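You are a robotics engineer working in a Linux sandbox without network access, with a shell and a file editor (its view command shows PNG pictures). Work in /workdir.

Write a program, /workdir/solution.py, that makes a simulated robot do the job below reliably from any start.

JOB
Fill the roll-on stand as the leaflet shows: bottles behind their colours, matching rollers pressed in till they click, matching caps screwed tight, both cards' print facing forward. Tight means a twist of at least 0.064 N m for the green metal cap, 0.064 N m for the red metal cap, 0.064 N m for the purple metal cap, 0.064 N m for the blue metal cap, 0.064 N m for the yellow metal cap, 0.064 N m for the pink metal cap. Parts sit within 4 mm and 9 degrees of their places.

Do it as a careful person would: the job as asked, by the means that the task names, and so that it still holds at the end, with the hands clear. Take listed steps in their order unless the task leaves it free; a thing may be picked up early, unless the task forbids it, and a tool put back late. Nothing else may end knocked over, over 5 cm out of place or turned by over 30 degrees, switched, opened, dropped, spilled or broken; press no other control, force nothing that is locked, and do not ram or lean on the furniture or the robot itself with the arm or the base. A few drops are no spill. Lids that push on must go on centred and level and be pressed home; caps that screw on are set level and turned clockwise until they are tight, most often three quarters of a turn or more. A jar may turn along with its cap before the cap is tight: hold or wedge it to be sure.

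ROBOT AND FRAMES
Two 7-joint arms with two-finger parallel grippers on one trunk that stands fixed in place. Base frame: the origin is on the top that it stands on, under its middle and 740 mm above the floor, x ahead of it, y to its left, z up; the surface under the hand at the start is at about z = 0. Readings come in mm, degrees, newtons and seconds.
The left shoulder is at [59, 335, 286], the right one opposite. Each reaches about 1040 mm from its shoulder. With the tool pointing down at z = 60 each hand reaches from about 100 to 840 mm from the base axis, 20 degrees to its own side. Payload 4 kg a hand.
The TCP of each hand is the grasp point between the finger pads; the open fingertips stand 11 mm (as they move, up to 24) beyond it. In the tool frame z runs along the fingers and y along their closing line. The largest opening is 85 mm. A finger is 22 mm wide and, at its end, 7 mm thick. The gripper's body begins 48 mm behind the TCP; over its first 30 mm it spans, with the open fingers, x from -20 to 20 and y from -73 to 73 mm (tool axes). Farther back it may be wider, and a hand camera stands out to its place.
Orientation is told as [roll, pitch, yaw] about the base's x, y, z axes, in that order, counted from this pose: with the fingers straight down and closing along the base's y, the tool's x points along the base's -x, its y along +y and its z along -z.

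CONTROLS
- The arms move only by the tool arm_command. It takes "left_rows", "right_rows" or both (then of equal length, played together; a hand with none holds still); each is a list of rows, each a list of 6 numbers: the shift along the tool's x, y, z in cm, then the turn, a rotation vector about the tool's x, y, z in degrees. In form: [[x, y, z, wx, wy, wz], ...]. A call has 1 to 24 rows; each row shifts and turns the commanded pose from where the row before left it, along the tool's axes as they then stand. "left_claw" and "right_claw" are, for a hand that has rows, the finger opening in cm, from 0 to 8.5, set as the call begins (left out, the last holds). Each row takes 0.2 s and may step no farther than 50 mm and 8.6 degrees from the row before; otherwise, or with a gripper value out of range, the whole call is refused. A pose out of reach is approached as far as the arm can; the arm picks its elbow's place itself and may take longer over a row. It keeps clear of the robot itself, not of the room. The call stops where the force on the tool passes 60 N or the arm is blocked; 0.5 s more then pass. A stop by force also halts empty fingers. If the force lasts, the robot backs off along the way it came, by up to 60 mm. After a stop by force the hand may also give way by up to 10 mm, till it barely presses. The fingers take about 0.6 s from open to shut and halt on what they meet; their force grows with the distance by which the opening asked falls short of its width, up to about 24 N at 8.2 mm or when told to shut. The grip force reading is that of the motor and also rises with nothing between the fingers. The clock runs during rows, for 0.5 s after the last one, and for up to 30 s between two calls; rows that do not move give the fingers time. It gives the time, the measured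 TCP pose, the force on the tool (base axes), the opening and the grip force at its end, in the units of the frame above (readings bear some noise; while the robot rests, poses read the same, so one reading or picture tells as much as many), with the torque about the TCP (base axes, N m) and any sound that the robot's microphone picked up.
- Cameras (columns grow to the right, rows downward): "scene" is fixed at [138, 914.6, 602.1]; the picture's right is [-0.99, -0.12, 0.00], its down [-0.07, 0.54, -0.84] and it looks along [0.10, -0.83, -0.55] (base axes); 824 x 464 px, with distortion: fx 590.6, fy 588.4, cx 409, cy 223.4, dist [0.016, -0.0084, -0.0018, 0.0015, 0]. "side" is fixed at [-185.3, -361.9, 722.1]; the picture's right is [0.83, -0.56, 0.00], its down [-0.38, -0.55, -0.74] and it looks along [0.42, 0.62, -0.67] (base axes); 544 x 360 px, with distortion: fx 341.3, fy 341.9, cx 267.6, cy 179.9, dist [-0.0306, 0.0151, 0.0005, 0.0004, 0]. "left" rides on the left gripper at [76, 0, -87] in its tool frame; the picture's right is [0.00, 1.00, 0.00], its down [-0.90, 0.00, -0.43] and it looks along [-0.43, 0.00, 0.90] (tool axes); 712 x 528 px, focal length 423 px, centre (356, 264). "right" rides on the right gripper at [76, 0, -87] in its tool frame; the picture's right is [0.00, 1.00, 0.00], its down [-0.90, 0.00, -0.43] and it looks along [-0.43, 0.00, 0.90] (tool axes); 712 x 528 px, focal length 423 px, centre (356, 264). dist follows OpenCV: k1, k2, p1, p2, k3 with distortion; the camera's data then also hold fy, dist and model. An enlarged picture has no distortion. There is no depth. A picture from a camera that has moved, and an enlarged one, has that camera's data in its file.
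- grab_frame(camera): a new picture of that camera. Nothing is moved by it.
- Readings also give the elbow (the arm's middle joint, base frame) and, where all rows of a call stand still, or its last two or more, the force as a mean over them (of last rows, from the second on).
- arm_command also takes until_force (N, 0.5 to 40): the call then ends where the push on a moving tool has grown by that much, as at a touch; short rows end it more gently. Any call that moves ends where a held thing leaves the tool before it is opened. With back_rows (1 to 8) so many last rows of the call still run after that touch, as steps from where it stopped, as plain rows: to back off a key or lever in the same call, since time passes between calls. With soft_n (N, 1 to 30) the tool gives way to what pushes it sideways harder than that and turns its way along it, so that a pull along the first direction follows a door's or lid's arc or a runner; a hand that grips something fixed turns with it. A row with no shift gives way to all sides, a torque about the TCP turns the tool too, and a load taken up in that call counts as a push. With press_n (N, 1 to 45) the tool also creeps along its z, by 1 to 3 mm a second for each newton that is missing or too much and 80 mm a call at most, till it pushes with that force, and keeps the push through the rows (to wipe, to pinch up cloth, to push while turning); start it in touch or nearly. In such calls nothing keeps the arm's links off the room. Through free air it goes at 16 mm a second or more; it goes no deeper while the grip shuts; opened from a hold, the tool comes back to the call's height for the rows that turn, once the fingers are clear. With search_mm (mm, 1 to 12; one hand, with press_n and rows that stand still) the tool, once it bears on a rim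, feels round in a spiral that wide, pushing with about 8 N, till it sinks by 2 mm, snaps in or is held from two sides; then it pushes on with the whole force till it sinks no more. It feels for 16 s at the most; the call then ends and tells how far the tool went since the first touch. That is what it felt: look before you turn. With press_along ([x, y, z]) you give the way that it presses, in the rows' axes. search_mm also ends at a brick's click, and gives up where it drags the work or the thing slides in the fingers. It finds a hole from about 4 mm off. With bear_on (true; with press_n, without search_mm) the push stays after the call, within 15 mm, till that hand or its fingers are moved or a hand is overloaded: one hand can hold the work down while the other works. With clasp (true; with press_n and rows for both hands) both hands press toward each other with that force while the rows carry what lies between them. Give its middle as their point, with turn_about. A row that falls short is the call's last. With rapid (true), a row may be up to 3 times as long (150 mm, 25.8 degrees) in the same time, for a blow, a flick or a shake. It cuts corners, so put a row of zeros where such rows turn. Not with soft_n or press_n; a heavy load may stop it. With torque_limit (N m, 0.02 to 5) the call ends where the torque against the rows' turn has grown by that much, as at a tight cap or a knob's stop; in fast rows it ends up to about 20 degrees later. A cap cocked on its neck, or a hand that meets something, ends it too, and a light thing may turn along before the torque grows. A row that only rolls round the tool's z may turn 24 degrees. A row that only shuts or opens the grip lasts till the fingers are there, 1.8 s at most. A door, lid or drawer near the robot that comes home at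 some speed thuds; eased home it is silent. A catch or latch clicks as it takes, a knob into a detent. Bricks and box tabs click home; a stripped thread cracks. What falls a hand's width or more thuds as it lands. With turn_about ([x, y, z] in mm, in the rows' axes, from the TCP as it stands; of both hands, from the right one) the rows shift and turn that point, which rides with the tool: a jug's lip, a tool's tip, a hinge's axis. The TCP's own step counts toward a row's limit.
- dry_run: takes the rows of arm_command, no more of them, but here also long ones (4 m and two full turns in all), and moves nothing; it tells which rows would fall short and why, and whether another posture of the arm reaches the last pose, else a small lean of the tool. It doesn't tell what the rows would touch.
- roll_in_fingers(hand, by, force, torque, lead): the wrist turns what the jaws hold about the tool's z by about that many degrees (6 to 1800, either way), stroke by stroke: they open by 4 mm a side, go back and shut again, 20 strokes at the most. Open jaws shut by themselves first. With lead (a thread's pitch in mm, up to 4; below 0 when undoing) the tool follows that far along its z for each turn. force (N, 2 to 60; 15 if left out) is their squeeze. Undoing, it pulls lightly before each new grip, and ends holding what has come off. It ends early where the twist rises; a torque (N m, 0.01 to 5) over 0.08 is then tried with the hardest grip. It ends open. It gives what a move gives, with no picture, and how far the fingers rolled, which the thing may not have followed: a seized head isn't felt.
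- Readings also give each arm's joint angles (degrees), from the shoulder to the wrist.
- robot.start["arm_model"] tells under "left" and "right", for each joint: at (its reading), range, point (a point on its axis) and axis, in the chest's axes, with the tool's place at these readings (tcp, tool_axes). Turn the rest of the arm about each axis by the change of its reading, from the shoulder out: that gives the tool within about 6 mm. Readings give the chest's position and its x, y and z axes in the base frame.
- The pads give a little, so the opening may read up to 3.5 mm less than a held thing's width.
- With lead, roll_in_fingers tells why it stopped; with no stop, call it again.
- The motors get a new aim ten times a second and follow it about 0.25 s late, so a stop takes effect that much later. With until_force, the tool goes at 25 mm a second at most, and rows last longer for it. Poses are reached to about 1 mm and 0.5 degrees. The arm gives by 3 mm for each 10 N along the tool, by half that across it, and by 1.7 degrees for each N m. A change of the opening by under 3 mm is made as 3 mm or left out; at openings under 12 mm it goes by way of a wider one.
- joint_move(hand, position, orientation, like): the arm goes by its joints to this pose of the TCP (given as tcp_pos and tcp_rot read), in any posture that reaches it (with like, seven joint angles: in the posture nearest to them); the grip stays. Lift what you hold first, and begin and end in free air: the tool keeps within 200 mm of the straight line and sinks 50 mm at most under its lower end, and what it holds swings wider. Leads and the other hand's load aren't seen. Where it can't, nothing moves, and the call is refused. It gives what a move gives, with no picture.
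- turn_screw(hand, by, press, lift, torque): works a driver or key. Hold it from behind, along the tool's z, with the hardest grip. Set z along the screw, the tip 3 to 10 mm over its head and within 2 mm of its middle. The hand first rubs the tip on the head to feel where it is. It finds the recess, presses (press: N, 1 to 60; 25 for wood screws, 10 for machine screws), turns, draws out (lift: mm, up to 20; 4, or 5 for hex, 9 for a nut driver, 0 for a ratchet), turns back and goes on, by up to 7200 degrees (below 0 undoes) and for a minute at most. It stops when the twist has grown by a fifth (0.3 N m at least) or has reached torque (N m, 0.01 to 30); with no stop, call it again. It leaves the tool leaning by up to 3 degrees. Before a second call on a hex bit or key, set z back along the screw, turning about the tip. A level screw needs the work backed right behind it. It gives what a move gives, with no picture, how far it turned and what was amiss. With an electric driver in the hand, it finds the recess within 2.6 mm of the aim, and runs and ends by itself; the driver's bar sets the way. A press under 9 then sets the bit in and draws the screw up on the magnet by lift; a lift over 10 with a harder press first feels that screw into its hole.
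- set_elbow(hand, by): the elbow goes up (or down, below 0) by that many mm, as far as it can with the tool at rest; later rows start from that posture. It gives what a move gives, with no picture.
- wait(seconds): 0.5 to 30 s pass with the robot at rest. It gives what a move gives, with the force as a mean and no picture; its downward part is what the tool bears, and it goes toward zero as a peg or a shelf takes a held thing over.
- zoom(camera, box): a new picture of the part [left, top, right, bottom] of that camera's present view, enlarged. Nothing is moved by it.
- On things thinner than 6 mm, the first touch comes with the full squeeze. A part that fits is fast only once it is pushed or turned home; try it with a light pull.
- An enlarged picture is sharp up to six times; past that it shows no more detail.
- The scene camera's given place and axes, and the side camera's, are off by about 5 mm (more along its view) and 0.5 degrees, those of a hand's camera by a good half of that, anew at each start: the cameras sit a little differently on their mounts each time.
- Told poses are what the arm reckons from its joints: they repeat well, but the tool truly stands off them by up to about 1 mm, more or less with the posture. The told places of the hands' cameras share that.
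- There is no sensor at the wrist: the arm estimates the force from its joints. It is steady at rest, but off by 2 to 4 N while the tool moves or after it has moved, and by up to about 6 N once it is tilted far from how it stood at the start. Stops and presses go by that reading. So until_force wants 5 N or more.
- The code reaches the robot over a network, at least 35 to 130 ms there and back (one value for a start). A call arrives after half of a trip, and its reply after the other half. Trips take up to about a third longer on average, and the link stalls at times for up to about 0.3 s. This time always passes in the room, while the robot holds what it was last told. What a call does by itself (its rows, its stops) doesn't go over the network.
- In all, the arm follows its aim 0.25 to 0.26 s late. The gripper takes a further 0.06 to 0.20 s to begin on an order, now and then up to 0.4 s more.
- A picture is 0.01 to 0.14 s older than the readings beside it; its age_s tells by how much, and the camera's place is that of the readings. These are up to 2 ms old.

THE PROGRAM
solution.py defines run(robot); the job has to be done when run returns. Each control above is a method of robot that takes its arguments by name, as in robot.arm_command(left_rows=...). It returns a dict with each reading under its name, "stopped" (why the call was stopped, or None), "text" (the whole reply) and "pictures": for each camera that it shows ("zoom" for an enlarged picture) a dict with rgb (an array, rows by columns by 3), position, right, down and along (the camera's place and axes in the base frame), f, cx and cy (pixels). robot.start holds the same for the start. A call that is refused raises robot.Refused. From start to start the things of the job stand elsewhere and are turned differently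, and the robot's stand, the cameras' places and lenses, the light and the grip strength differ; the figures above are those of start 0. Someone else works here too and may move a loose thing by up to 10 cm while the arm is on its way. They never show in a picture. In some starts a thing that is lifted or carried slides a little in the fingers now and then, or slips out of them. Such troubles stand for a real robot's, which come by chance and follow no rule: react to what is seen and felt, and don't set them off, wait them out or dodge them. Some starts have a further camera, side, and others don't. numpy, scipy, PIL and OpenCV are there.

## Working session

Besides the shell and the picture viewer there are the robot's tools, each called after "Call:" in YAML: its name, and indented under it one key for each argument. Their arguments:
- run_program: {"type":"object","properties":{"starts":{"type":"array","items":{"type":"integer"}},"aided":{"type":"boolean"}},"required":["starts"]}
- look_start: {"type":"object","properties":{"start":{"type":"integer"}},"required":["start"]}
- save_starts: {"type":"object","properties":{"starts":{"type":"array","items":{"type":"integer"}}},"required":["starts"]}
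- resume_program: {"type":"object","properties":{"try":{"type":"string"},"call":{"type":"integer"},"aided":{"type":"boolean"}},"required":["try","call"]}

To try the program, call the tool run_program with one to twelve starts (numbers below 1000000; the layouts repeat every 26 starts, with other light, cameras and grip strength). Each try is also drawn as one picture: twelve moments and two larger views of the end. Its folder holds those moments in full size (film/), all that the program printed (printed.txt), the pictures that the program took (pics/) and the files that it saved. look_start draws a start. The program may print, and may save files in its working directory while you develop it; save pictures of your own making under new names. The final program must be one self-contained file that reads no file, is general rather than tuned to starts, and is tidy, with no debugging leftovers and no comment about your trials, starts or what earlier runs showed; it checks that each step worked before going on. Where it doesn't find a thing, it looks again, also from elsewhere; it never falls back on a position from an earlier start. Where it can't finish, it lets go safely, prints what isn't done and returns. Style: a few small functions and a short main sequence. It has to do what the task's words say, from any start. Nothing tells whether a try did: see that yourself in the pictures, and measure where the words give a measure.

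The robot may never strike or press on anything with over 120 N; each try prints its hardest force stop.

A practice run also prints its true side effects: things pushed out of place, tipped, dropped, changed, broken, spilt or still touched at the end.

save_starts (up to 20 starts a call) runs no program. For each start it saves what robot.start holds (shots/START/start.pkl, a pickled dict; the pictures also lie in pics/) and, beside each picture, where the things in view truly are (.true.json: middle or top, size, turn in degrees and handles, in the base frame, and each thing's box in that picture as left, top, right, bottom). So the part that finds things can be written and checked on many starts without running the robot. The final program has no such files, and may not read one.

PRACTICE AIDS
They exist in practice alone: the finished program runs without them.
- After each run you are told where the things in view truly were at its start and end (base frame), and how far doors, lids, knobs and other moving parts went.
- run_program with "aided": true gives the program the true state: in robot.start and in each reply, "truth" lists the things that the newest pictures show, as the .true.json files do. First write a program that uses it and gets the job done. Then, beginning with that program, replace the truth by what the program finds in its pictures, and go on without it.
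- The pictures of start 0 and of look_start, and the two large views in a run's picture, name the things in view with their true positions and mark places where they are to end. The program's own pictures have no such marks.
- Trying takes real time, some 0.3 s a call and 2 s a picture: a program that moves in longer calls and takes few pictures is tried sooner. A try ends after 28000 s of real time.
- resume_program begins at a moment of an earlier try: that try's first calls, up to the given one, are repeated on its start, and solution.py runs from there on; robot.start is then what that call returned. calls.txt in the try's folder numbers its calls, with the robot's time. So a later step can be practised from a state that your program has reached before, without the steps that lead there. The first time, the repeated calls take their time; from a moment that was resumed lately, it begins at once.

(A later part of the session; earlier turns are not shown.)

```bash
cd /workdir; ls; ls src dev; wc -l src/*; cat build.sh; cat src/a_base.py src/b_things.py
```

```text
__pycache__
build.sh
dev
pics
runs
shots
solution.py
src
start0
dev:
base0.py
c1.py
c2.py
e1.py
e10.py
e11.py
e12.py
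e13.py
e14.py
e15.py
e16.py
e17.py
e2.py
e3.py
e4.py
e5.py
e6.py
e7.py
e8.py
e9.py
g1.py
hooks.py
k1.py
k2.py
kin0.py
l1.py
l2.py
leaf.pkl
lib.py
m0.png
m1.py
m12.png
m18.png
m2.py
m24.png
m3.py
m4.py
m6.png
ml.sh
mock.py
mont.py
r1.py
runlib.py
s1.py
s2.py
s3.py
t1.py
t2.py
t3.py
t4.py
t5.py
t6.py
t7.py
t8.py
truth.py
v.png
v2.png
vis0.py
why.py
x0.py

src:
a_base.py
b_things.py
c_vision.py
d_arm.py
e_cell.py
f_scene.py
g_job.py
h_steps.py
   87 src/a_base.py
  116 src/b_things.py
  178 src/c_vision.py
  223 src/d_arm.py
  138 src/e_cell.py
  185 src/f_scene.py
  207 src/g_job.py
  101 src/h_steps.py
 1235 total
#!/bin/bash
cd /workdir; cat src/[a-y]_*.py "$@" dev/hooks.py > solution.py; python3 -m py_compile solution.py
"""Fills the roll-on stand: bottles, rollers, caps, then the two cards.

Lengths are in mm and angles in degrees. A pose is a 4x4 matrix in the base frame. A hand's pose
has the tool's axes and its origin at the fingertips. A part's pose has its origin at the part's
middle and its z along the axis that ends up pointing up.
"""
from dataclasses import dataclass
from itertools import chain, combinations, groupby, islice, pairwise, product

import cv2
import numpy as np
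from numpy.linalg import inv, norm
from scipy.optimize import least_squares

# ---------------------------------------------------------------- geometry

UP = np.array([0.0, 0.0, 1.0])
DOWN = np.diag([-1.0, 1.0, -1.0, 1.0])


def shift(x=0.0, y=0.0, z=0.0):
    pose = np.eye(4)
    pose[:3, 3] = x, y, z
    return pose


def turn(x=0.0, y=0.0, z=0.0):
    """The turn with this rotation vector."""
    pose = np.eye(4)
    pose[:3, :3] = cv2.Rodrigues(np.radians([x, y, z]))[0]
    return pose


def place(x, y, z, yaw=0.0, pitch=0.0):
    return shift(x, y, z) @ turn(z=yaw) @ turn(y=pitch)


def above(pose, height):
    return shift(z=height) @ pose


def nudged(pose, by, turned):
    """The pose shifted, and turned about its own origin, along the axes that it is given in."""
    return shift(*(pose[:3, 3] + by)) @ turned @ shift(*-pose[:3, 3]) @ pose


def rotation_vector(pose):
    return np.degrees(cv2.Rodrigues(pose[:3, :3])[0].ravel())


def apply(pose, points):
    return np.asarray(points) @ pose[:3, :3].T + pose[:3, 3]


def wrap(angle):
    return (angle + 180) % 360 - 180


def bearing(vector):
    return np.degrees(np.arctan2(vector[1], vector[0]))


def heading(angle):
    return np.array([np.cos(np.radians(angle)), np.sin(np.radians(angle)), 0.0])


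def cost_of(option):
    return option[0]


def grid(*axes):
    return np.array(list(product(*axes)), float)


def balls(centres, radius):
    return np.c_[centres, np.broadcast_to(radius, len(centres))]


def box(width, depth, low, high):
    return grid((-width / 2, width / 2), (-depth / 2, depth / 2), (low, high))


def revolved(*rings):
    """Points on rings (radius, z) about the z axis."""
    return np.array([radius * heading(a) + z * UP for radius, z in rings for a in range(0, 360, 15)])


# ---------------------------------------------------------------- the things of the job

# For each colour: its hue, how far from that it may lie, and its least saturation.
HUES = {"green": (141, 22, 0.3), "red": (0, 10, 0.4), "purple": (274, 22, 0.36), "blue": (218, 20, 0.42),
        "yellow": (49, 8, 0.57), "pink": (335, 12, 0.3), "wood": (31, 11, 0.3)}
COLOURS = ("green", "red", "purple", "blue", "yellow", "pink")


@dataclass(eq=False)
class Kind:
    name: str
    pieces: np.ndarray  # convex sets of points that show in colour
    solid: np.ndarray  # balls that cover it
    rests: tuple = ()  # the heights and pitches at which it can rest on the table
    turns: int = 1  # in how many turns about its z it counts as the same
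    grips: list = ()  # hand poses in its frame
    width: float = 0
    length: float = 0
    depth: float = 0  # how far it goes into or over its seat

    def opening(self, grip):
        return self.length if abs(grip[2, 1]) > 0.7 else self.width


def pieces(*sets):
    return np.array([np.resize(points, (max(map(len, sets)), 3)) for points in sets])


def slab(width, depth, heights, radius):
    """Balls that fill a rectangle at each of the heights."""
    sides = [np.linspace(-1, 1, int(s / radius / 1.3) + 1) * max(s / 2 - 0.7 * radius, 0) for s in (width, depth)]
    return balls(grid(*sides, heights), radius)


def round_grips(radius, bite, middle, leans):
    """Grips from above and, for a part that lies, such that the fingers just clear the table."""
    grips = []
    for lean in leans:
        rise = max(1.2 + 11 * abs(heading(lean)[0]) - radius, -6) if abs(lean) > 30 else 0
        along = bite - rise * np.tan(np.radians(abs(lean))) if abs(lean) < 60 else middle
        grips.append(place(np.sign(lean) * rise, 0, along, 0, lean) @ DOWN)
    return grips


def end_grips(radius):
    """Grips on both ends of a part that lies, with the corners of the fingertips."""
    return [turn(x=side) @ shift(corner * (11 - 0.6 * radius), 0, 0.55 * radius) for side in (90, -90) for corner in (1, -1)]


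def card_grips(bite):
    return [place(0, 0, bite, yaw, lean) @ DOWN for yaw in (0, 180) for lean in (0, 20, -20, 35, -35)]


ASLANT, ACROSS = (-35, -45, -55), (-70, -90, -110, 70, 90, 110)
BAND_NORMALS = np.array([heading(corner + a) for corner in range(0, 360, 90) for a in (0.1, 30, 60, 89.9)] * 2)
BAND = 8.05 * np.sign(BAND_NORMALS) + 2.05 * BAND_NORMALS + np.repeat([-5.4 * UP, 15.4 * UP], 16, 0)
BOTTLE = Kind("bottle", pieces(BAND),
              balls(grid((0,), (0,), (-22, -9, 3, 14, 26)), (14, 14, 14, 14, 8)), ((33.5, 0), (10, 90)),
              4, round_grips(10, 4.5, 0, (0, 20, -20, 35) + ASLANT + ACROSS), 20, 67, 24)
ROLLER = Kind("roller", pieces(revolved((3.5, -9.9), (4.4, -8.5), (6, -3), (6, 5.4), (4.7, 6.9))),
              balls(grid((0,), (0,), (-4, 4)), 7), ((6.1, 90),),
              24, round_grips(6.1, -1, 2, ASLANT + ACROSS) + end_grips(6.1), 12.4, 20, 5)
CAP = Kind("cap", pieces(revolved((9.3, -15.1), (9.25, 13.7), (7.75, 15.1))),
           balls(grid((0,), (0,), (-7, 0, 6)), 11.3), ((15, 0), (9.5, 90)),
           24, round_grips(9.5, -3, 0, (0, 20, -20, 35, 135) + ASLANT + ACROSS) + end_grips(9.5), 18.7, 30, 20)
HEADER = Kind("card", (), slab(140, 2, range(-68, 70, 8), 7), grips=card_grips(59), width=2, depth=24)
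PRICE = Kind("card", pieces(box(90, 2, -27, 27)), slab(90, 2, range(-20, 21, 8), 7),
             grips=card_grips(20), width=2, depth=24)
RACK = Kind("rack", pieces(box(104, 64, 18, 18)), slab(104, 64, (9,), 11), ((0, 0),))

# The holder's and the stand's frames lie on the table under their middles, y toward their backs.
HOLDER = Kind("holder", pieces(box(90, 2, 30, 59) - (0, 17, 0), box(160, 66, 0, 30)), slab(160, 66, (9, 21), 11), ((0, 0),))
STAND_TOP, PITCH = 32.0, 2.0
POCKETS = dict(zip(COLOURS, grid((26, -22), (-48, 0, 48))[:, ::-1]))
LABELS = np.array([grid((x - 17, x + 17), (y - 27, y - 15), (STAND_TOP,)) for x, y in POCKETS.values()])
STAND = Kind("stand", LABELS, slab(160, 136, (10, 22), 11))

# The leaflet's frame lies on the table under the middle of its lower edge, y toward the wall. Its
# solid takes in the wall. BESIDE is where the neighbours on either side may keep their things.
SHEET = turn(x=60)
PANEL = apply(SHEET, [np.vstack([box(26, 9, 0, 0), revolved((7, 0)) + (0, 15, 0)]) + (x, y, 0)
                      for y in (74, 37.5) for x in (88, 124.5, 161)])
LEAFLET = Kind("leaflet", PANEL, np.vstack([
    balls(apply(SHEET, grid(range(-198, 199, 22), range(20, 300, 21), (-12,))), 19), balls([(0, 100225, 300)], 100000)]))
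BESIDE = np.vstack([balls(apply(SHEET, grid(range(-600, -389, 30), range(10, 300, 30), (-12,))), 24),
                    balls(apply(SHEET, grid([*range(-900, -620, 55), *range(660, 900, 55)], range(0, 300, 55), (-20,))), 45),
                    balls(grid(range(-595, -414, 30), range(-275, -120, 30), (22,)), 24),
                    balls(grid(range(-800, -599, 50), (-235, -185, -135), (45,)), 45)])
WORKPLACE = np.array([(-470, -560), (520, 120)])


class Thing:
    """A thing and where it is: by itself, or on the thing that it stands in."""

    def __init__(self, kind, *colours, name=None, base=None, local=None, seat=None):
        self.kind, self.colours, self.name = kind, colours, name or f"{colours[0]} {kind.name}"
        self.base, self.local, self.seat, self.last_seen = base, local, seat, np.array([300.0, 0, 0])

    @property
    def pose(self):
        if self.base is None:
            return self.local
        return None if self.base.pose is None else self.base.pose @ self.local

    def put(self, pose, base=None):
        self.base, self.local = base, pose if base is None else inv(base.pose) @ pose
        if pose is not None:
            self.last_seen = pose[:3, 3]

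    def points(self):
        return apply(self.pose, self.kind.pieces)

    def solid(self, pose=None):
        return balls(apply(self.pose if pose is None else pose, self.kind.solid[:, :3]), self.kind.solid[:, 3])
```

```bash
cd /workdir; cat src/c_vision.py
```

```text
# ---------------------------------------------------------------- pictures

DIRECTIONS = np.array([heading(a)[:2] for a in range(0, 360, 15)])


class Camera:
    """What is learnt about a camera: its colour cast and how far it sits off its told place."""

    def __init__(self, name, picture):
        self.name, self.f, self.size = name, picture["f"], np.array(picture["rgb"].shape[1::-1])
        pixels = picture["rgb"][::4, ::4].reshape(-1, 3).astype(float)
        top = pixels.max(1)
        grey = pixels[(np.ptp(pixels, axis=1) < 0.2 * top) & (top > 50) & (top < 245)]
        self.gains = np.median(grey.mean(1, keepdims=True) / grey, 0).astype(np.float32)
        self.offset = np.eye(4)


class View:
    """One picture, kept as the outlines of its coloured patches."""

    def __init__(self, camera, picture, slip=0.0):
        self.camera, self.f = camera, picture["f"]
        self.centre, self.size = np.array([picture["cx"], picture["cy"]]), np.array(picture["rgb"].shape[1::-1])
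        u, _, vt = np.linalg.svd(np.c_[picture["right"], picture["down"], picture["along"]])
        self.told = shift(*(picture["position"] - slip))
        self.told[:3, :3] = u @ vt
        smooth = cv2.GaussianBlur(picture["rgb"].astype(np.float32), (0, 0), 0.7)
        hue, saturation, value = cv2.split(cv2.cvtColor(smooth * camera.gains, cv2.COLOR_RGB2HSV))
        self.patches, self.value = {}, np.clip(value, 0, 255).astype(np.uint8)
        for colour, (middle, width, least) in HUES.items():
            mask = (np.abs(wrap(hue - middle)) < width) & (saturation > least) & (saturation * value > 18)
            found = cv2.findContours(mask.astype(np.uint8), cv2.RETR_EXTERNAL, cv2.CHAIN_APPROX_NONE)[0]
            self.patches[colour] = [c[:, 0] + 0.5 for c in found if cv2.contourArea(c) >= 4]

    @property
    def pose(self):
        return self.told @ self.camera.offset

    def project(self, points):
        pose = self.pose
        local = (points - pose[:3, 3]) @ pose[:3, :3]
        return local[..., :2] / np.maximum(local[..., 2:], 1.0) * self.f + self.centre

    def lift(self, pixels, height):
        """Where the rays through these pixels come down to a height."""
        pose = self.pose
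        rays = np.c_[(pixels - self.centre) / self.f, np.ones(len(pixels))] @ pose[:3, :3].T
        return pose[:3, 3] + rays * ((height - pose[2, 3]) / np.minimum(rays[:, 2], -0.02))[:, None]

    def spots(self, colour, height):
        """Middle and area of each patch of a colour, taken to lie level at a height."""
        spots = []
        for patch in self.patches[colour]:
            hull = cv2.convexHull(self.lift(patch, height)[:, :2].astype(np.float32))
            m = cv2.moments(hull)
            if m["m00"] > 0:
                spots.append((m["m10"] / m["m00"], m["m01"] / m["m00"], m["m00"]))
        return np.reshape(spots, (-1, 3))

    def outline(self, kind, pose):
        """A kind's pieces at a pose. Of a bottle's label only what faces the camera shows."""
        if kind is not BOTTLE:
            return apply(pose, kind.pieces)
        rays = apply(inv(pose), self.pose[:3, 3]) - BAND
        facing = (rays * BAND_NORMALS).sum(1) / norm(rays, axis=1)
        return apply(pose, [np.where(facing[:, None] > 0.03, BAND, BAND[facing.argmax()])])

    def extents(self, shape):
        """How far each convex piece (a set of points) reaches in each direction of the picture."""
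        return (self.project(shape) @ DIRECTIONS.T).max(1)

    def scale(self, shape):
        """Pixels per mm at the pieces."""
        return self.f / max((shape.mean((0, 1)) - self.told[:3, 3]) @ self.told[:3, 2], 1.0)

    def measure(self, shape, colours, slack):
        """The extents of the colours within slack of the pieces; NaN where they run on beyond."""
        seen = np.full((len(shape), len(DIRECTIONS)), np.nan)
        limits, speck = self.extents(shape) + slack * self.scale(shape) + 3, 12 * self.scale(shape) ** 2
        for i, colour in enumerate(colours):
            pixels = np.vstack([p for p in self.patches[colour] if cv2.contourArea(np.float32(p)) > speck] + [np.zeros((0, 2))])
            reach = pixels @ DIRECTIONS.T
            near = (reach <= limits[i]).all(1)
            if near.sum() >= 6:
                pixels, reach = pixels[near], reach[near]
                cut = (reach > limits[i] - 1.5).any(1) | (pixels < 2).any(1) | (pixels > self.size - 2).any(1)
                seen[i] = np.where(cut[reach.argmax(0)], np.nan, reach.max(0) + 0.5)
        return seen

    def share(self, shape, colours, tolerance=0.8):
        """How much of the pieces' outline the picture bears out."""
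        off = self.extents(shape) - self.measure(shape, colours, tolerance + 2)
        return np.mean(abs(np.nan_to_num(off, nan=1e9)) < tolerance * self.scale(shape) + 0.7)


def fit(shape, colours, guess, spread, views, slacks=(8, 3, 1.5)):
    """Fits shape(x, view), one convex piece per colour, to the outlines in the views.

    Returns x and, for each view, the share of the shape's outline that the picture bears out.
    """
    guess = x = np.array(guess, float)

    def costs(x, seen, tolerance):
        shapes = [shape(x, view) for view in views]
        off = np.nan_to_num([(view.extents(p) - s) / (tolerance * view.scale(p) + 0.7)
                             for view, p, s in zip(views, shapes, seen)]).ravel()
        return np.r_[np.sign(off) * np.sqrt(np.log1p(off ** 2)), (x - guess) / spread]

    for slack in slacks:
        seen = [view.measure(shape(x, view), colours, slack) for view in views]
        x = least_squares(costs, x, args=(seen, slack / 5), method="lm", xtol=1e-4, ftol=1e-4).x
    return x, np.array([view.share(shape(x, view), colours) for view in views])


def refit(thing, pose, views, spread=(4, 4, 0.2, 10), slacks=(8, 3, 1.5)):
    """The pose, shifted and turned about the vertical, that fits the views, and their shares."""
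    def moved(x):
        return nudged(pose, x[:3], turn(z=x[3]))

    x, shares = fit(lambda x, view: view.outline(thing.kind, moved(x)), thing.colours, np.zeros(4), spread, views, slacks)
    return moved(x), shares


def right_way_round(thing, pose, view):
    """A lying part's pose, end for end if the finer shape of its outline is better met so."""
    def misfit(pose):
        shape = view.outline(thing.kind, pose)
        off = (view.extents(shape) - view.measure(shape, thing.colours, 2)) / view.scale(shape)
        return np.minimum(abs(np.nan_to_num(off, nan=1)), 1).mean()

    fits = [refit(thing, pose @ turn(y=a), [view], (4, 4, 0.3, 10), (6, 2, 1)) for a in (0, 180)]
    return min(fits, key=lambda f: misfit(f[0]))


def find_pattern(thing, views):
    """The pose that lays six pieces, one of each colour, on the patches of the views, or None."""
    marks, best, found = thing.kind.pieces.mean(1), 3.3, None
    for view in views:
        spots = [view.spots(colour, mark[2]) for colour, mark in zip(COLOURS, marks)]
        spots = [s[(s[:, 2] > 90) & (s[:, 2] < 1300), :2] for s in spots]
        for i, j in combinations(range(6), 2):
            for a, b in product(spots[i], spots[j]):
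                if abs(norm(a - b) - norm((marks[i] - marks[j])[:2])) < 6:
                    yaw = bearing(b - a) - bearing(marks[j] - marks[i])
                    turned = apply(turn(z=yaw), marks)[:, :2]
                    origin = (a + b - turned[i] - turned[j]) / 2
                    gaps = np.array([norm(s - m - origin, axis=1).min(initial=99) for s, m in zip(spots, turned)])
                    hits = np.maximum(1 - (gaps / 6) ** 2, 0).sum()
                    if hits > best:
                        best, found = hits, (place(*origin, 0, yaw), [view])
    return found and refit(thing, *found)[0]


def sightings(thing, views, allowed):
    """Poses at which the views show the thing, each with a score that takes two views to pass 0.6."""
    shape = thing.kind.pieces
    size = norm(np.ptp(shape[0], axis=0))
    for height, pitch in thing.kind.rests:
        middle = shift(*-(shape[0].min(0) + shape[0].max(0)) / 2)
        level = height - (turn(y=pitch) @ middle)[2, 3]
        spots = [view.spots(thing.colours[0], level) for view in views]
        spots = [s[(s[:, 2] > size ** 2 / 14) & (s[:, 2] < size ** 2), :2] for s in spots]
        if thing.kind is BOTTLE:
            rays = [s - view.pose[:2, 3] for view, s in zip(views, spots)]
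            spots = [s + 6 * r / norm(r, axis=1, keepdims=True) for s, r in zip(spots, rays)]
        tried, reach = [], 4 + size / 10
        for spot in np.vstack(spots):
            near = [(view, s[norm(s - spot, axis=1).argmin()]) for view, s in zip(views, spots)
                    if norm(s - spot, axis=1).min(initial=99) < reach]
            if allowed(spot) and all(norm(spot - other) > reach for other in tried):
                tried.append(spot)
                seen_by, centre = [view for view, _ in near], np.median([s for _, s in near], 0)
                poses = [place(*centre, level, yaw, pitch) @ middle for yaw in range(0, 360, 15)]
                pose = max(poses, key=lambda p: sum(view.share(view.outline(thing.kind, p), thing.colours, 2) for view in seen_by))
                pose, shares = refit(thing, pose, seen_by, slacks=(5, 2))
                yield np.sort(shares)[-2:].sum() / 2 + 0.03 * (shares > 0.6).sum(), pose
```

```bash
cd /workdir; cat src/d_arm.py src/e_cell.py
```

```text
# ---------------------------------------------------------------- one arm

TO_TCP = shift(z=-24)
MOUNT = shift(76.3, 0, -110.5) @ turn(y=-25.5) @ turn(z=90)
UPPER_ARM, FOREARM, HAND = 421.0, 314.5, 333.5
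STILL = [0.0] * 6
NO_BALLS = np.zeros((0, 4))


def hand_boxes(opening):
    """The gripper as boxes (low corner, high corner) in the hand's frame, mirrored in y."""
    y = opening / 2
    return np.array([[(-11, y, -38), (11, y + 6.5, 0)], [(-7, y, -44), (7, y + 13, -6.5)],
                     [(-20, 0, -72), (20, y + 28, -44)], [(-20, 0, -110), (20, 75, -65)],
                     [(-53, 0, -146), (101, 18, -110)], [(35, 0, -194), (81, 42, -162)]], float)


def reach(rise, margin):
    """The radii between which the wrist can stand at a height over the shoulder, the upper arm leaning out."""
    nearest, farthest, upright = np.sqrt(np.maximum([254 ** 2 - rise ** 2, 723 ** 2 - rise ** 2, FOREARM ** 2 - (rise - 418) ** 2], 0))
    return max(nearest, upright + margin, 160), farthest


def links(shoulder, elbow, hand, play=45):
    """Balls along the upper arm, the forearm and the wrist, with play for the elbow to swing aside."""
    wrist, palm = apply(hand, [(0, 0, -HAND), (0, 0, -140)])
    lines = [((*shoulder, 50), (*elbow, 50 + play), 10), ((*elbow, 50 + play), (*wrist, 48), 8), ((*wrist, 42), (*palm, 42), 7)]
    return np.vstack([np.linspace(*line) for line in lines])[4:]


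class Arm:
    """Moves one arm and its camera, and keeps track of the pose that it was last sent to."""

    def __init__(self, robot, side):
        self.robot, self.side, self.sign = robot, side, 1 if side == "left" else -1
        self.shoulder = np.array([60.0, 330.0 * self.sign, 286.0])
        self.read(robot.start)
        self.aim, self.claw, self.load, self.width = self.pose, self.opening, NO_BALLS, 0.0
        self.model = {key: np.array(value) for key, value in robot.start["arm_model"][side].items()}
        picture = robot.start["pictures"][side]
        self.camera = Camera(side, picture)
        self.slip = picture["position"] - (self.pose @ MOUNT)[:3, 3]

    def read(self, reply):
        roll, pitch, yaw = reply[f"{self.side}_tcp_rot"]
        self.pose = place(*reply[f"{self.side}_tcp_pos"], yaw, pitch) @ turn(x=roll) @ DOWN @ inv(TO_TCP)
        self.push = reply[f"{self.side}_contact_force"][2]
        self.opening = reply[f"{self.side}_opening"]
        self.joints = reply[f"{self.side}_joint angles"]
        self.elbow = np.array(reply[f"{self.side}_elbow"], float)
        self.text = reply["text"]

    def elbow_for(self, hand):
        """The elbow's highest place for a pose of the hand, or None if that is out of reach."""
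        line = apply(hand, (0, 0, -HAND)) - self.shoulder
        span, (nearest, farthest) = norm(line), reach(line[2], 10)
        if not nearest - 2 < norm(line[:2]) < farthest + 2:
            return None
        along, line = (UPPER_ARM ** 2 - FOREARM ** 2 + span ** 2) / (2 * span), line / span
        across = UP - line * line[2]
        elbow = along * line + np.sqrt(UPPER_ARM ** 2 - along ** 2) * across / norm(across)
        forearm, side = (span * line - elbow) / FOREARM, heading(bearing(line) + 90)
        ahead, aside, inward = np.array([forearm, side, np.cross(side, forearm)]) @ hand[:3, 2]
        return self.shoulder + elbow if ahead > -0.36 and inward > max(0.25 - aside ** 2, -0.25) else None

    def twist(self, hand):
        """The last joint's angle at a pose: the tool's spin, and what a sideways lean adds to that."""
        hinge = np.cross(apply(hand, (0, 0, -HAND)) - self.elbow_for(hand), hand[:3, 2]) @ hand[:3, :3]
        spin = self.posture(hand)[5]
        return spin + wrap(bearing(hinge) + 90 - spin)

    def skeleton(self, joints):
        """A point on each joint's axis and the TCP, and the axes."""
        pose, points, axes = shift(z=self.shoulder[2]), [], []
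        for point, axis, angle in zip(self.model["point"], self.model["axis"], joints - self.model["at"]):
            points.append(apply(pose, point))
            axes.append(pose[:3, :3] @ axis)
            pose = pose @ shift(*point) @ turn(*axis * angle) @ shift(*-point)
        return np.array(points + [apply(pose, self.model["tcp"])]), np.array(axes)

    def elbows_along(self, path):
        """Where the elbow goes on a path, given that the joints share each step with the least motion."""
        joints = np.array(self.joints, float)
        for a, b in pairwise(pose @ TO_TCP for pose in [self.aim] + path):
            for _ in range(2):
                points, axes = self.skeleton(joints)
                jacobian = np.c_[np.cross(axes, points[7] - points[:7]) * np.pi / 180, axes].T
                joints += np.linalg.pinv(jacobian) @ np.r_[(b - a)[:3, 3], rotation_vector(b @ inv(a))] / 2
            yield points[3]

    def body(self, hand=None):
        """Balls over the moving parts of the arm, as it stands or with the hand at a pose."""
        hand, elbow, play = (self.pose, self.elbow, 0) if hand is None else (hand, self.elbow_for(hand), 45)
        gripper = balls(apply(hand, [(0, 0, -25), (0, 0, -88), (80, 0, -125), (58, 0, -178)]), [40, 80, 32, 50])
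        return gripper if elbow is None else np.vstack([links(self.shoulder, elbow, hand, play), gripper])

    def posture(self, hand=None):
        """The wrist's bearing and radius, the tips' height, the tool's lean (2) and its spin."""
        pose = self.aim if hand is None else hand
        wrist, axis = apply(pose, (0, 0, -HAND)) - self.shoulder, np.cross(-UP, pose[:3, 2])
        lean = axis / max(norm(axis), 1e-9) * np.degrees(np.arctan2(norm(axis), -pose[2, 2]))
        spin = wrap(bearing((turn(*-lean) @ pose)[:3, 0]) - bearing(wrist))
        if hand is None:
            spin += 360 * round((-self.sign * self.joints[6] - spin) / 360)
        return np.array([bearing(wrist), norm(wrist[:2]), pose[2, 3], lean[0], lean[1], spin])

    def hand_at(self, around, radius, height, lean_x, lean_y, spin):
        """The pose for a posture, with the radius brought within reach."""
        hand = turn(lean_x, lean_y) @ turn(z=around + spin + 180) @ DOWN
        radius = np.clip(radius, *reach(height - HAND * hand[2, 2] - self.shoulder[2], 45))
        hand[:3, 3] = self.shoulder + radius * heading(around) + HAND * hand[:3, 2]
        hand[2, 3] = height
        return hand

    def effort(self, a, b):
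        """About how many rows lie between two postures."""
        d = b - a
        way = norm([np.radians(d[0]) * (a[1] + b[1]) / 2, d[1], d[2]]) + 5 * norm(d[3:5])
        return max(way / 42, norm([d[3], d[4], d[0] + d[5]]) / 8.2)

    def glide(self, a, b):
        """Poses from one posture to another, the wrist going straight where its column lets it."""
        poses, arc = [], min(abs(b[0] - a[0]) / 180, 0.95)
        for t in np.linspace(0, 1, int(self.effort(a, b)) + 2)[1:]:
            now = a + (b - a) * t
            now[1] = np.sinc(arc) / ((1 - t) * np.sinc(arc * (1 - t)) / a[1] + t * np.sinc(arc * t) / b[1])
            poses.append(self.hand_at(*now))
        return poses

    def rows(self, path, longest=48.0, widest=8.5):
        rows, last = [], self.aim @ TO_TCP
        for pose in path:
            step, last = inv(last) @ pose @ TO_TCP, pose @ TO_TCP
            move, spin = step[:3, 3], rotation_vector(step)
            only_rolls = norm(move) + norm(spin[:2]) < 1e-4
            count = int(max(norm(move) / longest, norm(spin) / (max(widest, 21) if only_rolls else widest))) + 1
            for _ in range(count):
                rows.append(np.round([*(move / count / 10), *(spin / count)], 5).tolist())
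                move = move @ turn(*spin / count)[:3, :3]
        return rows

    def can_follow(self, path):
        corners = path[::-1][::len(path) // 24 + 1][::-1]
        reply = self.robot.dry_run(**{f"{self.side}_rows": self.rows(corners, 4000, 180)})
        return "fall short" not in reply["text"]

    def play(self, path, claw=None, rest=0, **options):
        """Goes through the poses; False if the arm was stopped on the way."""
        rows = self.rows(path) + [STILL] * rest
        if claw is not None:
            self.claw, options[f"{self.side}_claw"] = claw, claw / 10
        for first in range(0, len(rows), 24):
            reply = self.robot.arm_command(**{f"{self.side}_rows": rows[first:first + 24]}, **options)
            self.read(reply)
            if reply["stopped"] or "out of reach" in self.text:
                self.aim = self.pose
                return False
        self.aim = path[-1]
        return True

    def grip(self, claw):
        self.play([self.aim], claw, rest=1)

    def holds(self):
        return abs(self.opening - self.width) < min(self.width - 0.9, 3)

    def roll(self, by, torque):
        """Turns a cap clockwise along its thread; gives whether the twist rose to the torque."""
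        self.read(self.robot.roll_in_fingers(hand=self.side, by=by, force=24, torque=torque, lead=PITCH))
        self.aim, self.claw = self.pose, self.opening
        return "rose to the torque" in self.text

    def move(self, path, claw=None, **options):
        """Goes through free air, and learns from where the hand ends how far its aim is off."""
        arrived = self.play(path, claw, rest=1, **options)
        error = inv(self.aim) @ self.pose
        self.aim = self.aim @ shift(*0.6 * error[:3, 3]) @ turn(*0.6 * rotation_vector(error))
        return arrived

    def settle(self, hand):
        for _ in range(3):
            if norm((self.pose - hand)[:2, 3]) < 0.6 and abs((self.pose - hand)[2, 3]) < 1.0:
                break
            self.move([hand])

    def straighten(self):
        """Lifts the hand and brings the arm into the plain posture, elbow up, that all paths count on."""
        self.move([above(self.pose, max(345 - self.pose[2, 3], 0))])
        around, radius, height, _, _, spin = self.posture()
        spin = np.clip(spin, -150, 150)
        tcp = self.hand_at(around, radius, height, 0, 0, spin) @ TO_TCP
        self.read(self.robot.joint_move(hand=self.side, position=tcp[:3, 3].tolist(), orientation=[0, 0, bearing(-tcp[:3, 0])],
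                                        like=[-self.sign * around, 20, 0, 85, 0, 80, -self.sign * spin]))
        self.aim = self.pose
        self.raise_elbow(25)

    def raise_elbow(self, beyond=70):
        best = self.elbow_for(self.pose)
        if best is not None and norm(best - self.elbow) > beyond:
            self.read(self.robot.set_elbow(hand=self.side, by=300))

    def zoom(self, low, high):
        picture = self.robot.zoom(camera=self.side, box=np.rint([*low, *high]).astype(int).tolist())["pictures"]["zoom"]
        self.slip = 0.85 * self.slip + 0.15 * (picture["position"] - (self.pose @ MOUNT)[:3, 3])
        return picture

    def picture(self, points, margin):
        """A view from the hand's camera, enlarged around the points."""
        local = apply(inv(self.pose @ MOUNT), np.reshape(points, (-1, 3)))
        size, pixels = self.camera.size, local[:, :2] / local[:, 2:] * self.camera.f
        span = np.ptp(pixels, axis=0) + 2 * margin * self.camera.f / local[:, 2].mean()
        half = size / 2 * np.clip((span / size).max(), 1 / 6, 1)
        middle = np.clip((pixels.min(0) + pixels.max(0) + size) / 2, half, size - half)
        return View(self.camera, self.zoom(middle - half, middle + half), self.slip)

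    def panorama(self):
        """All that the hand's camera sees, put together from four enlarged quarters."""
        half = self.camera.size // 2
        quarters = [[self.zoom(half * (i, j), half * (i + 1, j + 1)) for i in (0, 1)] for j in (0, 1)]
        whole = np.vstack([np.hstack([quarter["rgb"] for quarter in row]) for row in quarters])
        return View(self.camera, dict(quarters[0][0], rgb=whole), self.slip)


# ---------------------------------------------------------------- both arms among the obstacles

ROBOT = np.vstack([balls(grid((60,), (-330, 330), range(10, 330, 20)), 50),
                   balls([(0, 0, 10), (0, 0, 30), (0, 0, 55), (-80, 0, 98)], [50, 48, 42, 36]),
                   balls(grid(range(-100, 61, 16), (-14, 14), (86,)), 21),
                   balls(np.linspace((0, 0, 100), (-160, 0, 750), 30), 26)])


def gap(some, others):
    distances = norm(some[:, None, :3] - others[:, :3], axis=2) - some[:, 3:] - others[:, 3]
    return distances.min(initial=999.0)


class Cell:
    """Plans and makes the moves of both arms among what is known to be in the way."""

    def __init__(self, robot, things):
        self.arms, self.things = [Arm(robot, "right"), Arm(robot, "left")], things
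        self.ready, self.floor, self.fixed = self.arms, 0.0, ROBOT

    def solids(self, *left_out):
        return np.vstack([self.fixed] + [t.solid() for t in self.things if t.pose is not None and t not in left_out])

    def clearance(self, arm, hand, opening, solids, load=NO_BALLS):
        """How far the arm stays from the solids at a pose; load is balls in the hand's frame."""
        elbow, boxes = arm.elbow_for(hand), hand_boxes(opening)
        middles, halves = boxes.mean(1), (boxes[:, 1] - boxes[:, 0]) / 2
        lowest = hand[2, 3] + middles @ np.r_[hand[2, 0], -abs(hand[2, 1]), hand[2, 2]] - halves @ abs(hand[2, :3])
        if elbow is None or (lowest < self.floor + np.array([0, 0, 5, 5, 5, 5])).any():
            return -999.0
        local = apply(inv(hand), solids[:, :3])
        near = norm(local + (0, 0, 90), axis=1) - solids[:, 3] < 290
        local, radii = local[near], solids[near, 3]
        mirrored = np.c_[local[:, 0], abs(local[:, 1]), local[:, 2]]
        outside = norm(np.maximum(abs(mirrored[:, None] - middles) - halves, 0), axis=2).min(1) - radii
        arm_balls = links(arm.shoulder, elbow, hand)
        tall = solids[solids[:, 2] + solids[:, 3] > arm_balls[:, 2].min() - 70]
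        return min(outside.min(initial=999.0), gap(arm_balls, tall), gap(load, balls(local, radii)))

    def route(self, arm, goal, opening, solids, load=NO_BALLS, start=None):
        """The lowest clear way to a pose, as a list of poses, or None."""
        first, end = arm.posture(start), arm.posture(goal)
        ends = [self.clearance(arm, p, opening, solids, load) for p in (arm.hand_at(*first), goal)]
        lowest = 0 if norm((goal - arm.hand_at(*first))[:2, 3]) < 40 else 120
        for height, reach in product((lowest, 155, 200, 260, 330, 400), (999, 520, 300)):
            vias = [np.r_[p[0], min(p[1], reach), max(p[2], height), p[3:]] for p in (first, end)]
            stops = [first] + [v for v, p in zip(vias, (first, end)) if norm(v - p) > 1] + [end]
            path = [pose for a, b in zip(stops, stops[1:]) for pose in arm.glide(a, b)][:-1] + [goal]
            needs = [min(14, *ends) - 1 if i < 3 else max(min(14, *ends) - 1, 1) for i in range(len(path))]
            if all(self.clearance(arm, p, opening, solids, load) >= n for p, n in zip(path, needs)):
                return path
        return None

    def other(self, arm):
        return self.arms[1 - self.arms.index(arm)]

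    def make_way(self, arm, path):
        """Takes the other arm away from where this one is to go."""
        other, swept = self.other(arm), np.vstack([arm.body(pose) for pose in path[::-2]])
        room, now = gap(other.body(), swept), other.posture()
        if room > 30 or self.floor > 300:
            return
        options = []
        for around, (radius, height) in product(range(-30, 151, 20), ((290, 200), (370, 340), (470, 340))):
            posture = np.array([around * other.sign, radius, max(height, self.floor + 25), 0, 0, np.clip(now[5], -120, 120)])
            hand = other.hand_at(*posture)
            gained = gap(other.body(hand), swept)
            options.append((min(gained, 100) - other.effort(now, posture) - radius / 20, gained, hand))
        for _, gained, hand in sorted(options, key=lambda option: -option[0]):
            if gained > min(room - 30, 30) and self.travel(other, hand, beside=arm.body()):
                return

    def follow(self, arm, path, claw=None):
        """Goes along a path, and lifts the elbow again before the tool's turning draws it far aside."""
        solids = np.vstack([self.solids(), self.other(arm).body()])
        while path:
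            count = 0
            for pose, elbow in zip(path, arm.elbows_along(path)):
                planned = arm.elbow_for(pose)
                aside = 0 if planned is None else norm(elbow - planned)
                if aside > 170 or (aside > 50 and gap(links(arm.shoulder, elbow, pose, 0)[:14], solids) < 35):
                    break
                count += 1
            if not arm.move(path[:max(count, 1)], claw):
                return False
            path = path[max(count, 1):]
            arm.raise_elbow(25 if path else 70)
        return True

    def travel(self, arm, goal, claw=None, then=(), beside=None):
        """Goes to a pose, if the arm can get there and go on through the poses in then.

        The other arm makes way, unless the room that it needs is given in beside.
        """
        solids = np.vstack([self.solids(), NO_BALLS if beside is None else beside])
        path = self.route(arm, goal, max(arm.claw, arm.opening) if claw is None else claw, solids, arm.load)
        if path is None:
            return False
        if beside is None:
            self.make_way(arm, path + list(then))
        return arm.can_follow(path + list(then)) and self.follow(arm, path, claw)

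    def in_sight(self, eye, target, solids):
        solids = solids[(solids[:, 3] < 200) & (norm(solids[:, :3] - target, axis=1) > 22)]
        line = eye - target
        along = np.clip((solids[:, :3] - target) @ line / (line @ line), 0, 1)
        return (norm(solids[:, :3] - target - along[:, None] * line, axis=1) - solids[:, 3]).min() > 7

    def viewpoints(self, arm, points, distance, slant, side):
        """Poses from which the arm's camera takes in the points, each with its cost."""
        target, now = points.mean(0), arm.posture()
        for around, askew, tilt, steeper in product(range(0, 360, 30), (0, -50, 50), (0, -22, 22), (0, -10, 14)):
            hand = place(0, 0, 0, around + 180 + askew, tilt) @ DOWN
            eye = target + distance * place(0, 0, 0, around, slant + steeper)[:3, 2]
            hand[:3, 3] = eye - hand[:3, :3] @ MOUNT[:3, 3]
            local = apply(inv(hand @ MOUNT), points)
            u, v = (local[:, :2] / local[:, 2:]).T
            if abs(u).max() < 0.76 and -0.56 < v.min() and v.max() < 0.13 and arm.elbow_for(hand) is not None:
                posture = arm.posture(hand)
                cost = arm.effort(now, posture) + abs(askew) / 12 + abs(tilt) / 4 + abs(steeper) / 3
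                if abs(posture[5]) < 145:
                    yield cost + (0 if side is None else abs(wrap(around - side)) / 3), arm, hand

    def face(self, points, distance, arms=None, slant=28, side=None, through=()):
        """Brings a camera to where it sees the points from about that far; gives its arm, or None."""
        points, solids = np.reshape(points, (-1, 3)), self.solids()
        for farther in (1, 1.4, 2):
            options = [o for arm in arms or self.ready for o in self.viewpoints(arm, points, distance * farther, slant, side)]
            tries = 0
            for _, arm, hand in sorted(options, key=cost_of):
                if (tries < 6 and self.in_sight((hand @ MOUNT)[:3, 3], points.mean(0), self.solids(*through))
                        and self.clearance(arm, hand, max(arm.claw, arm.opening), solids, arm.load) > 14):
                    tries += 1
                    if self.travel(arm, hand):
                        return arm
        return None
```

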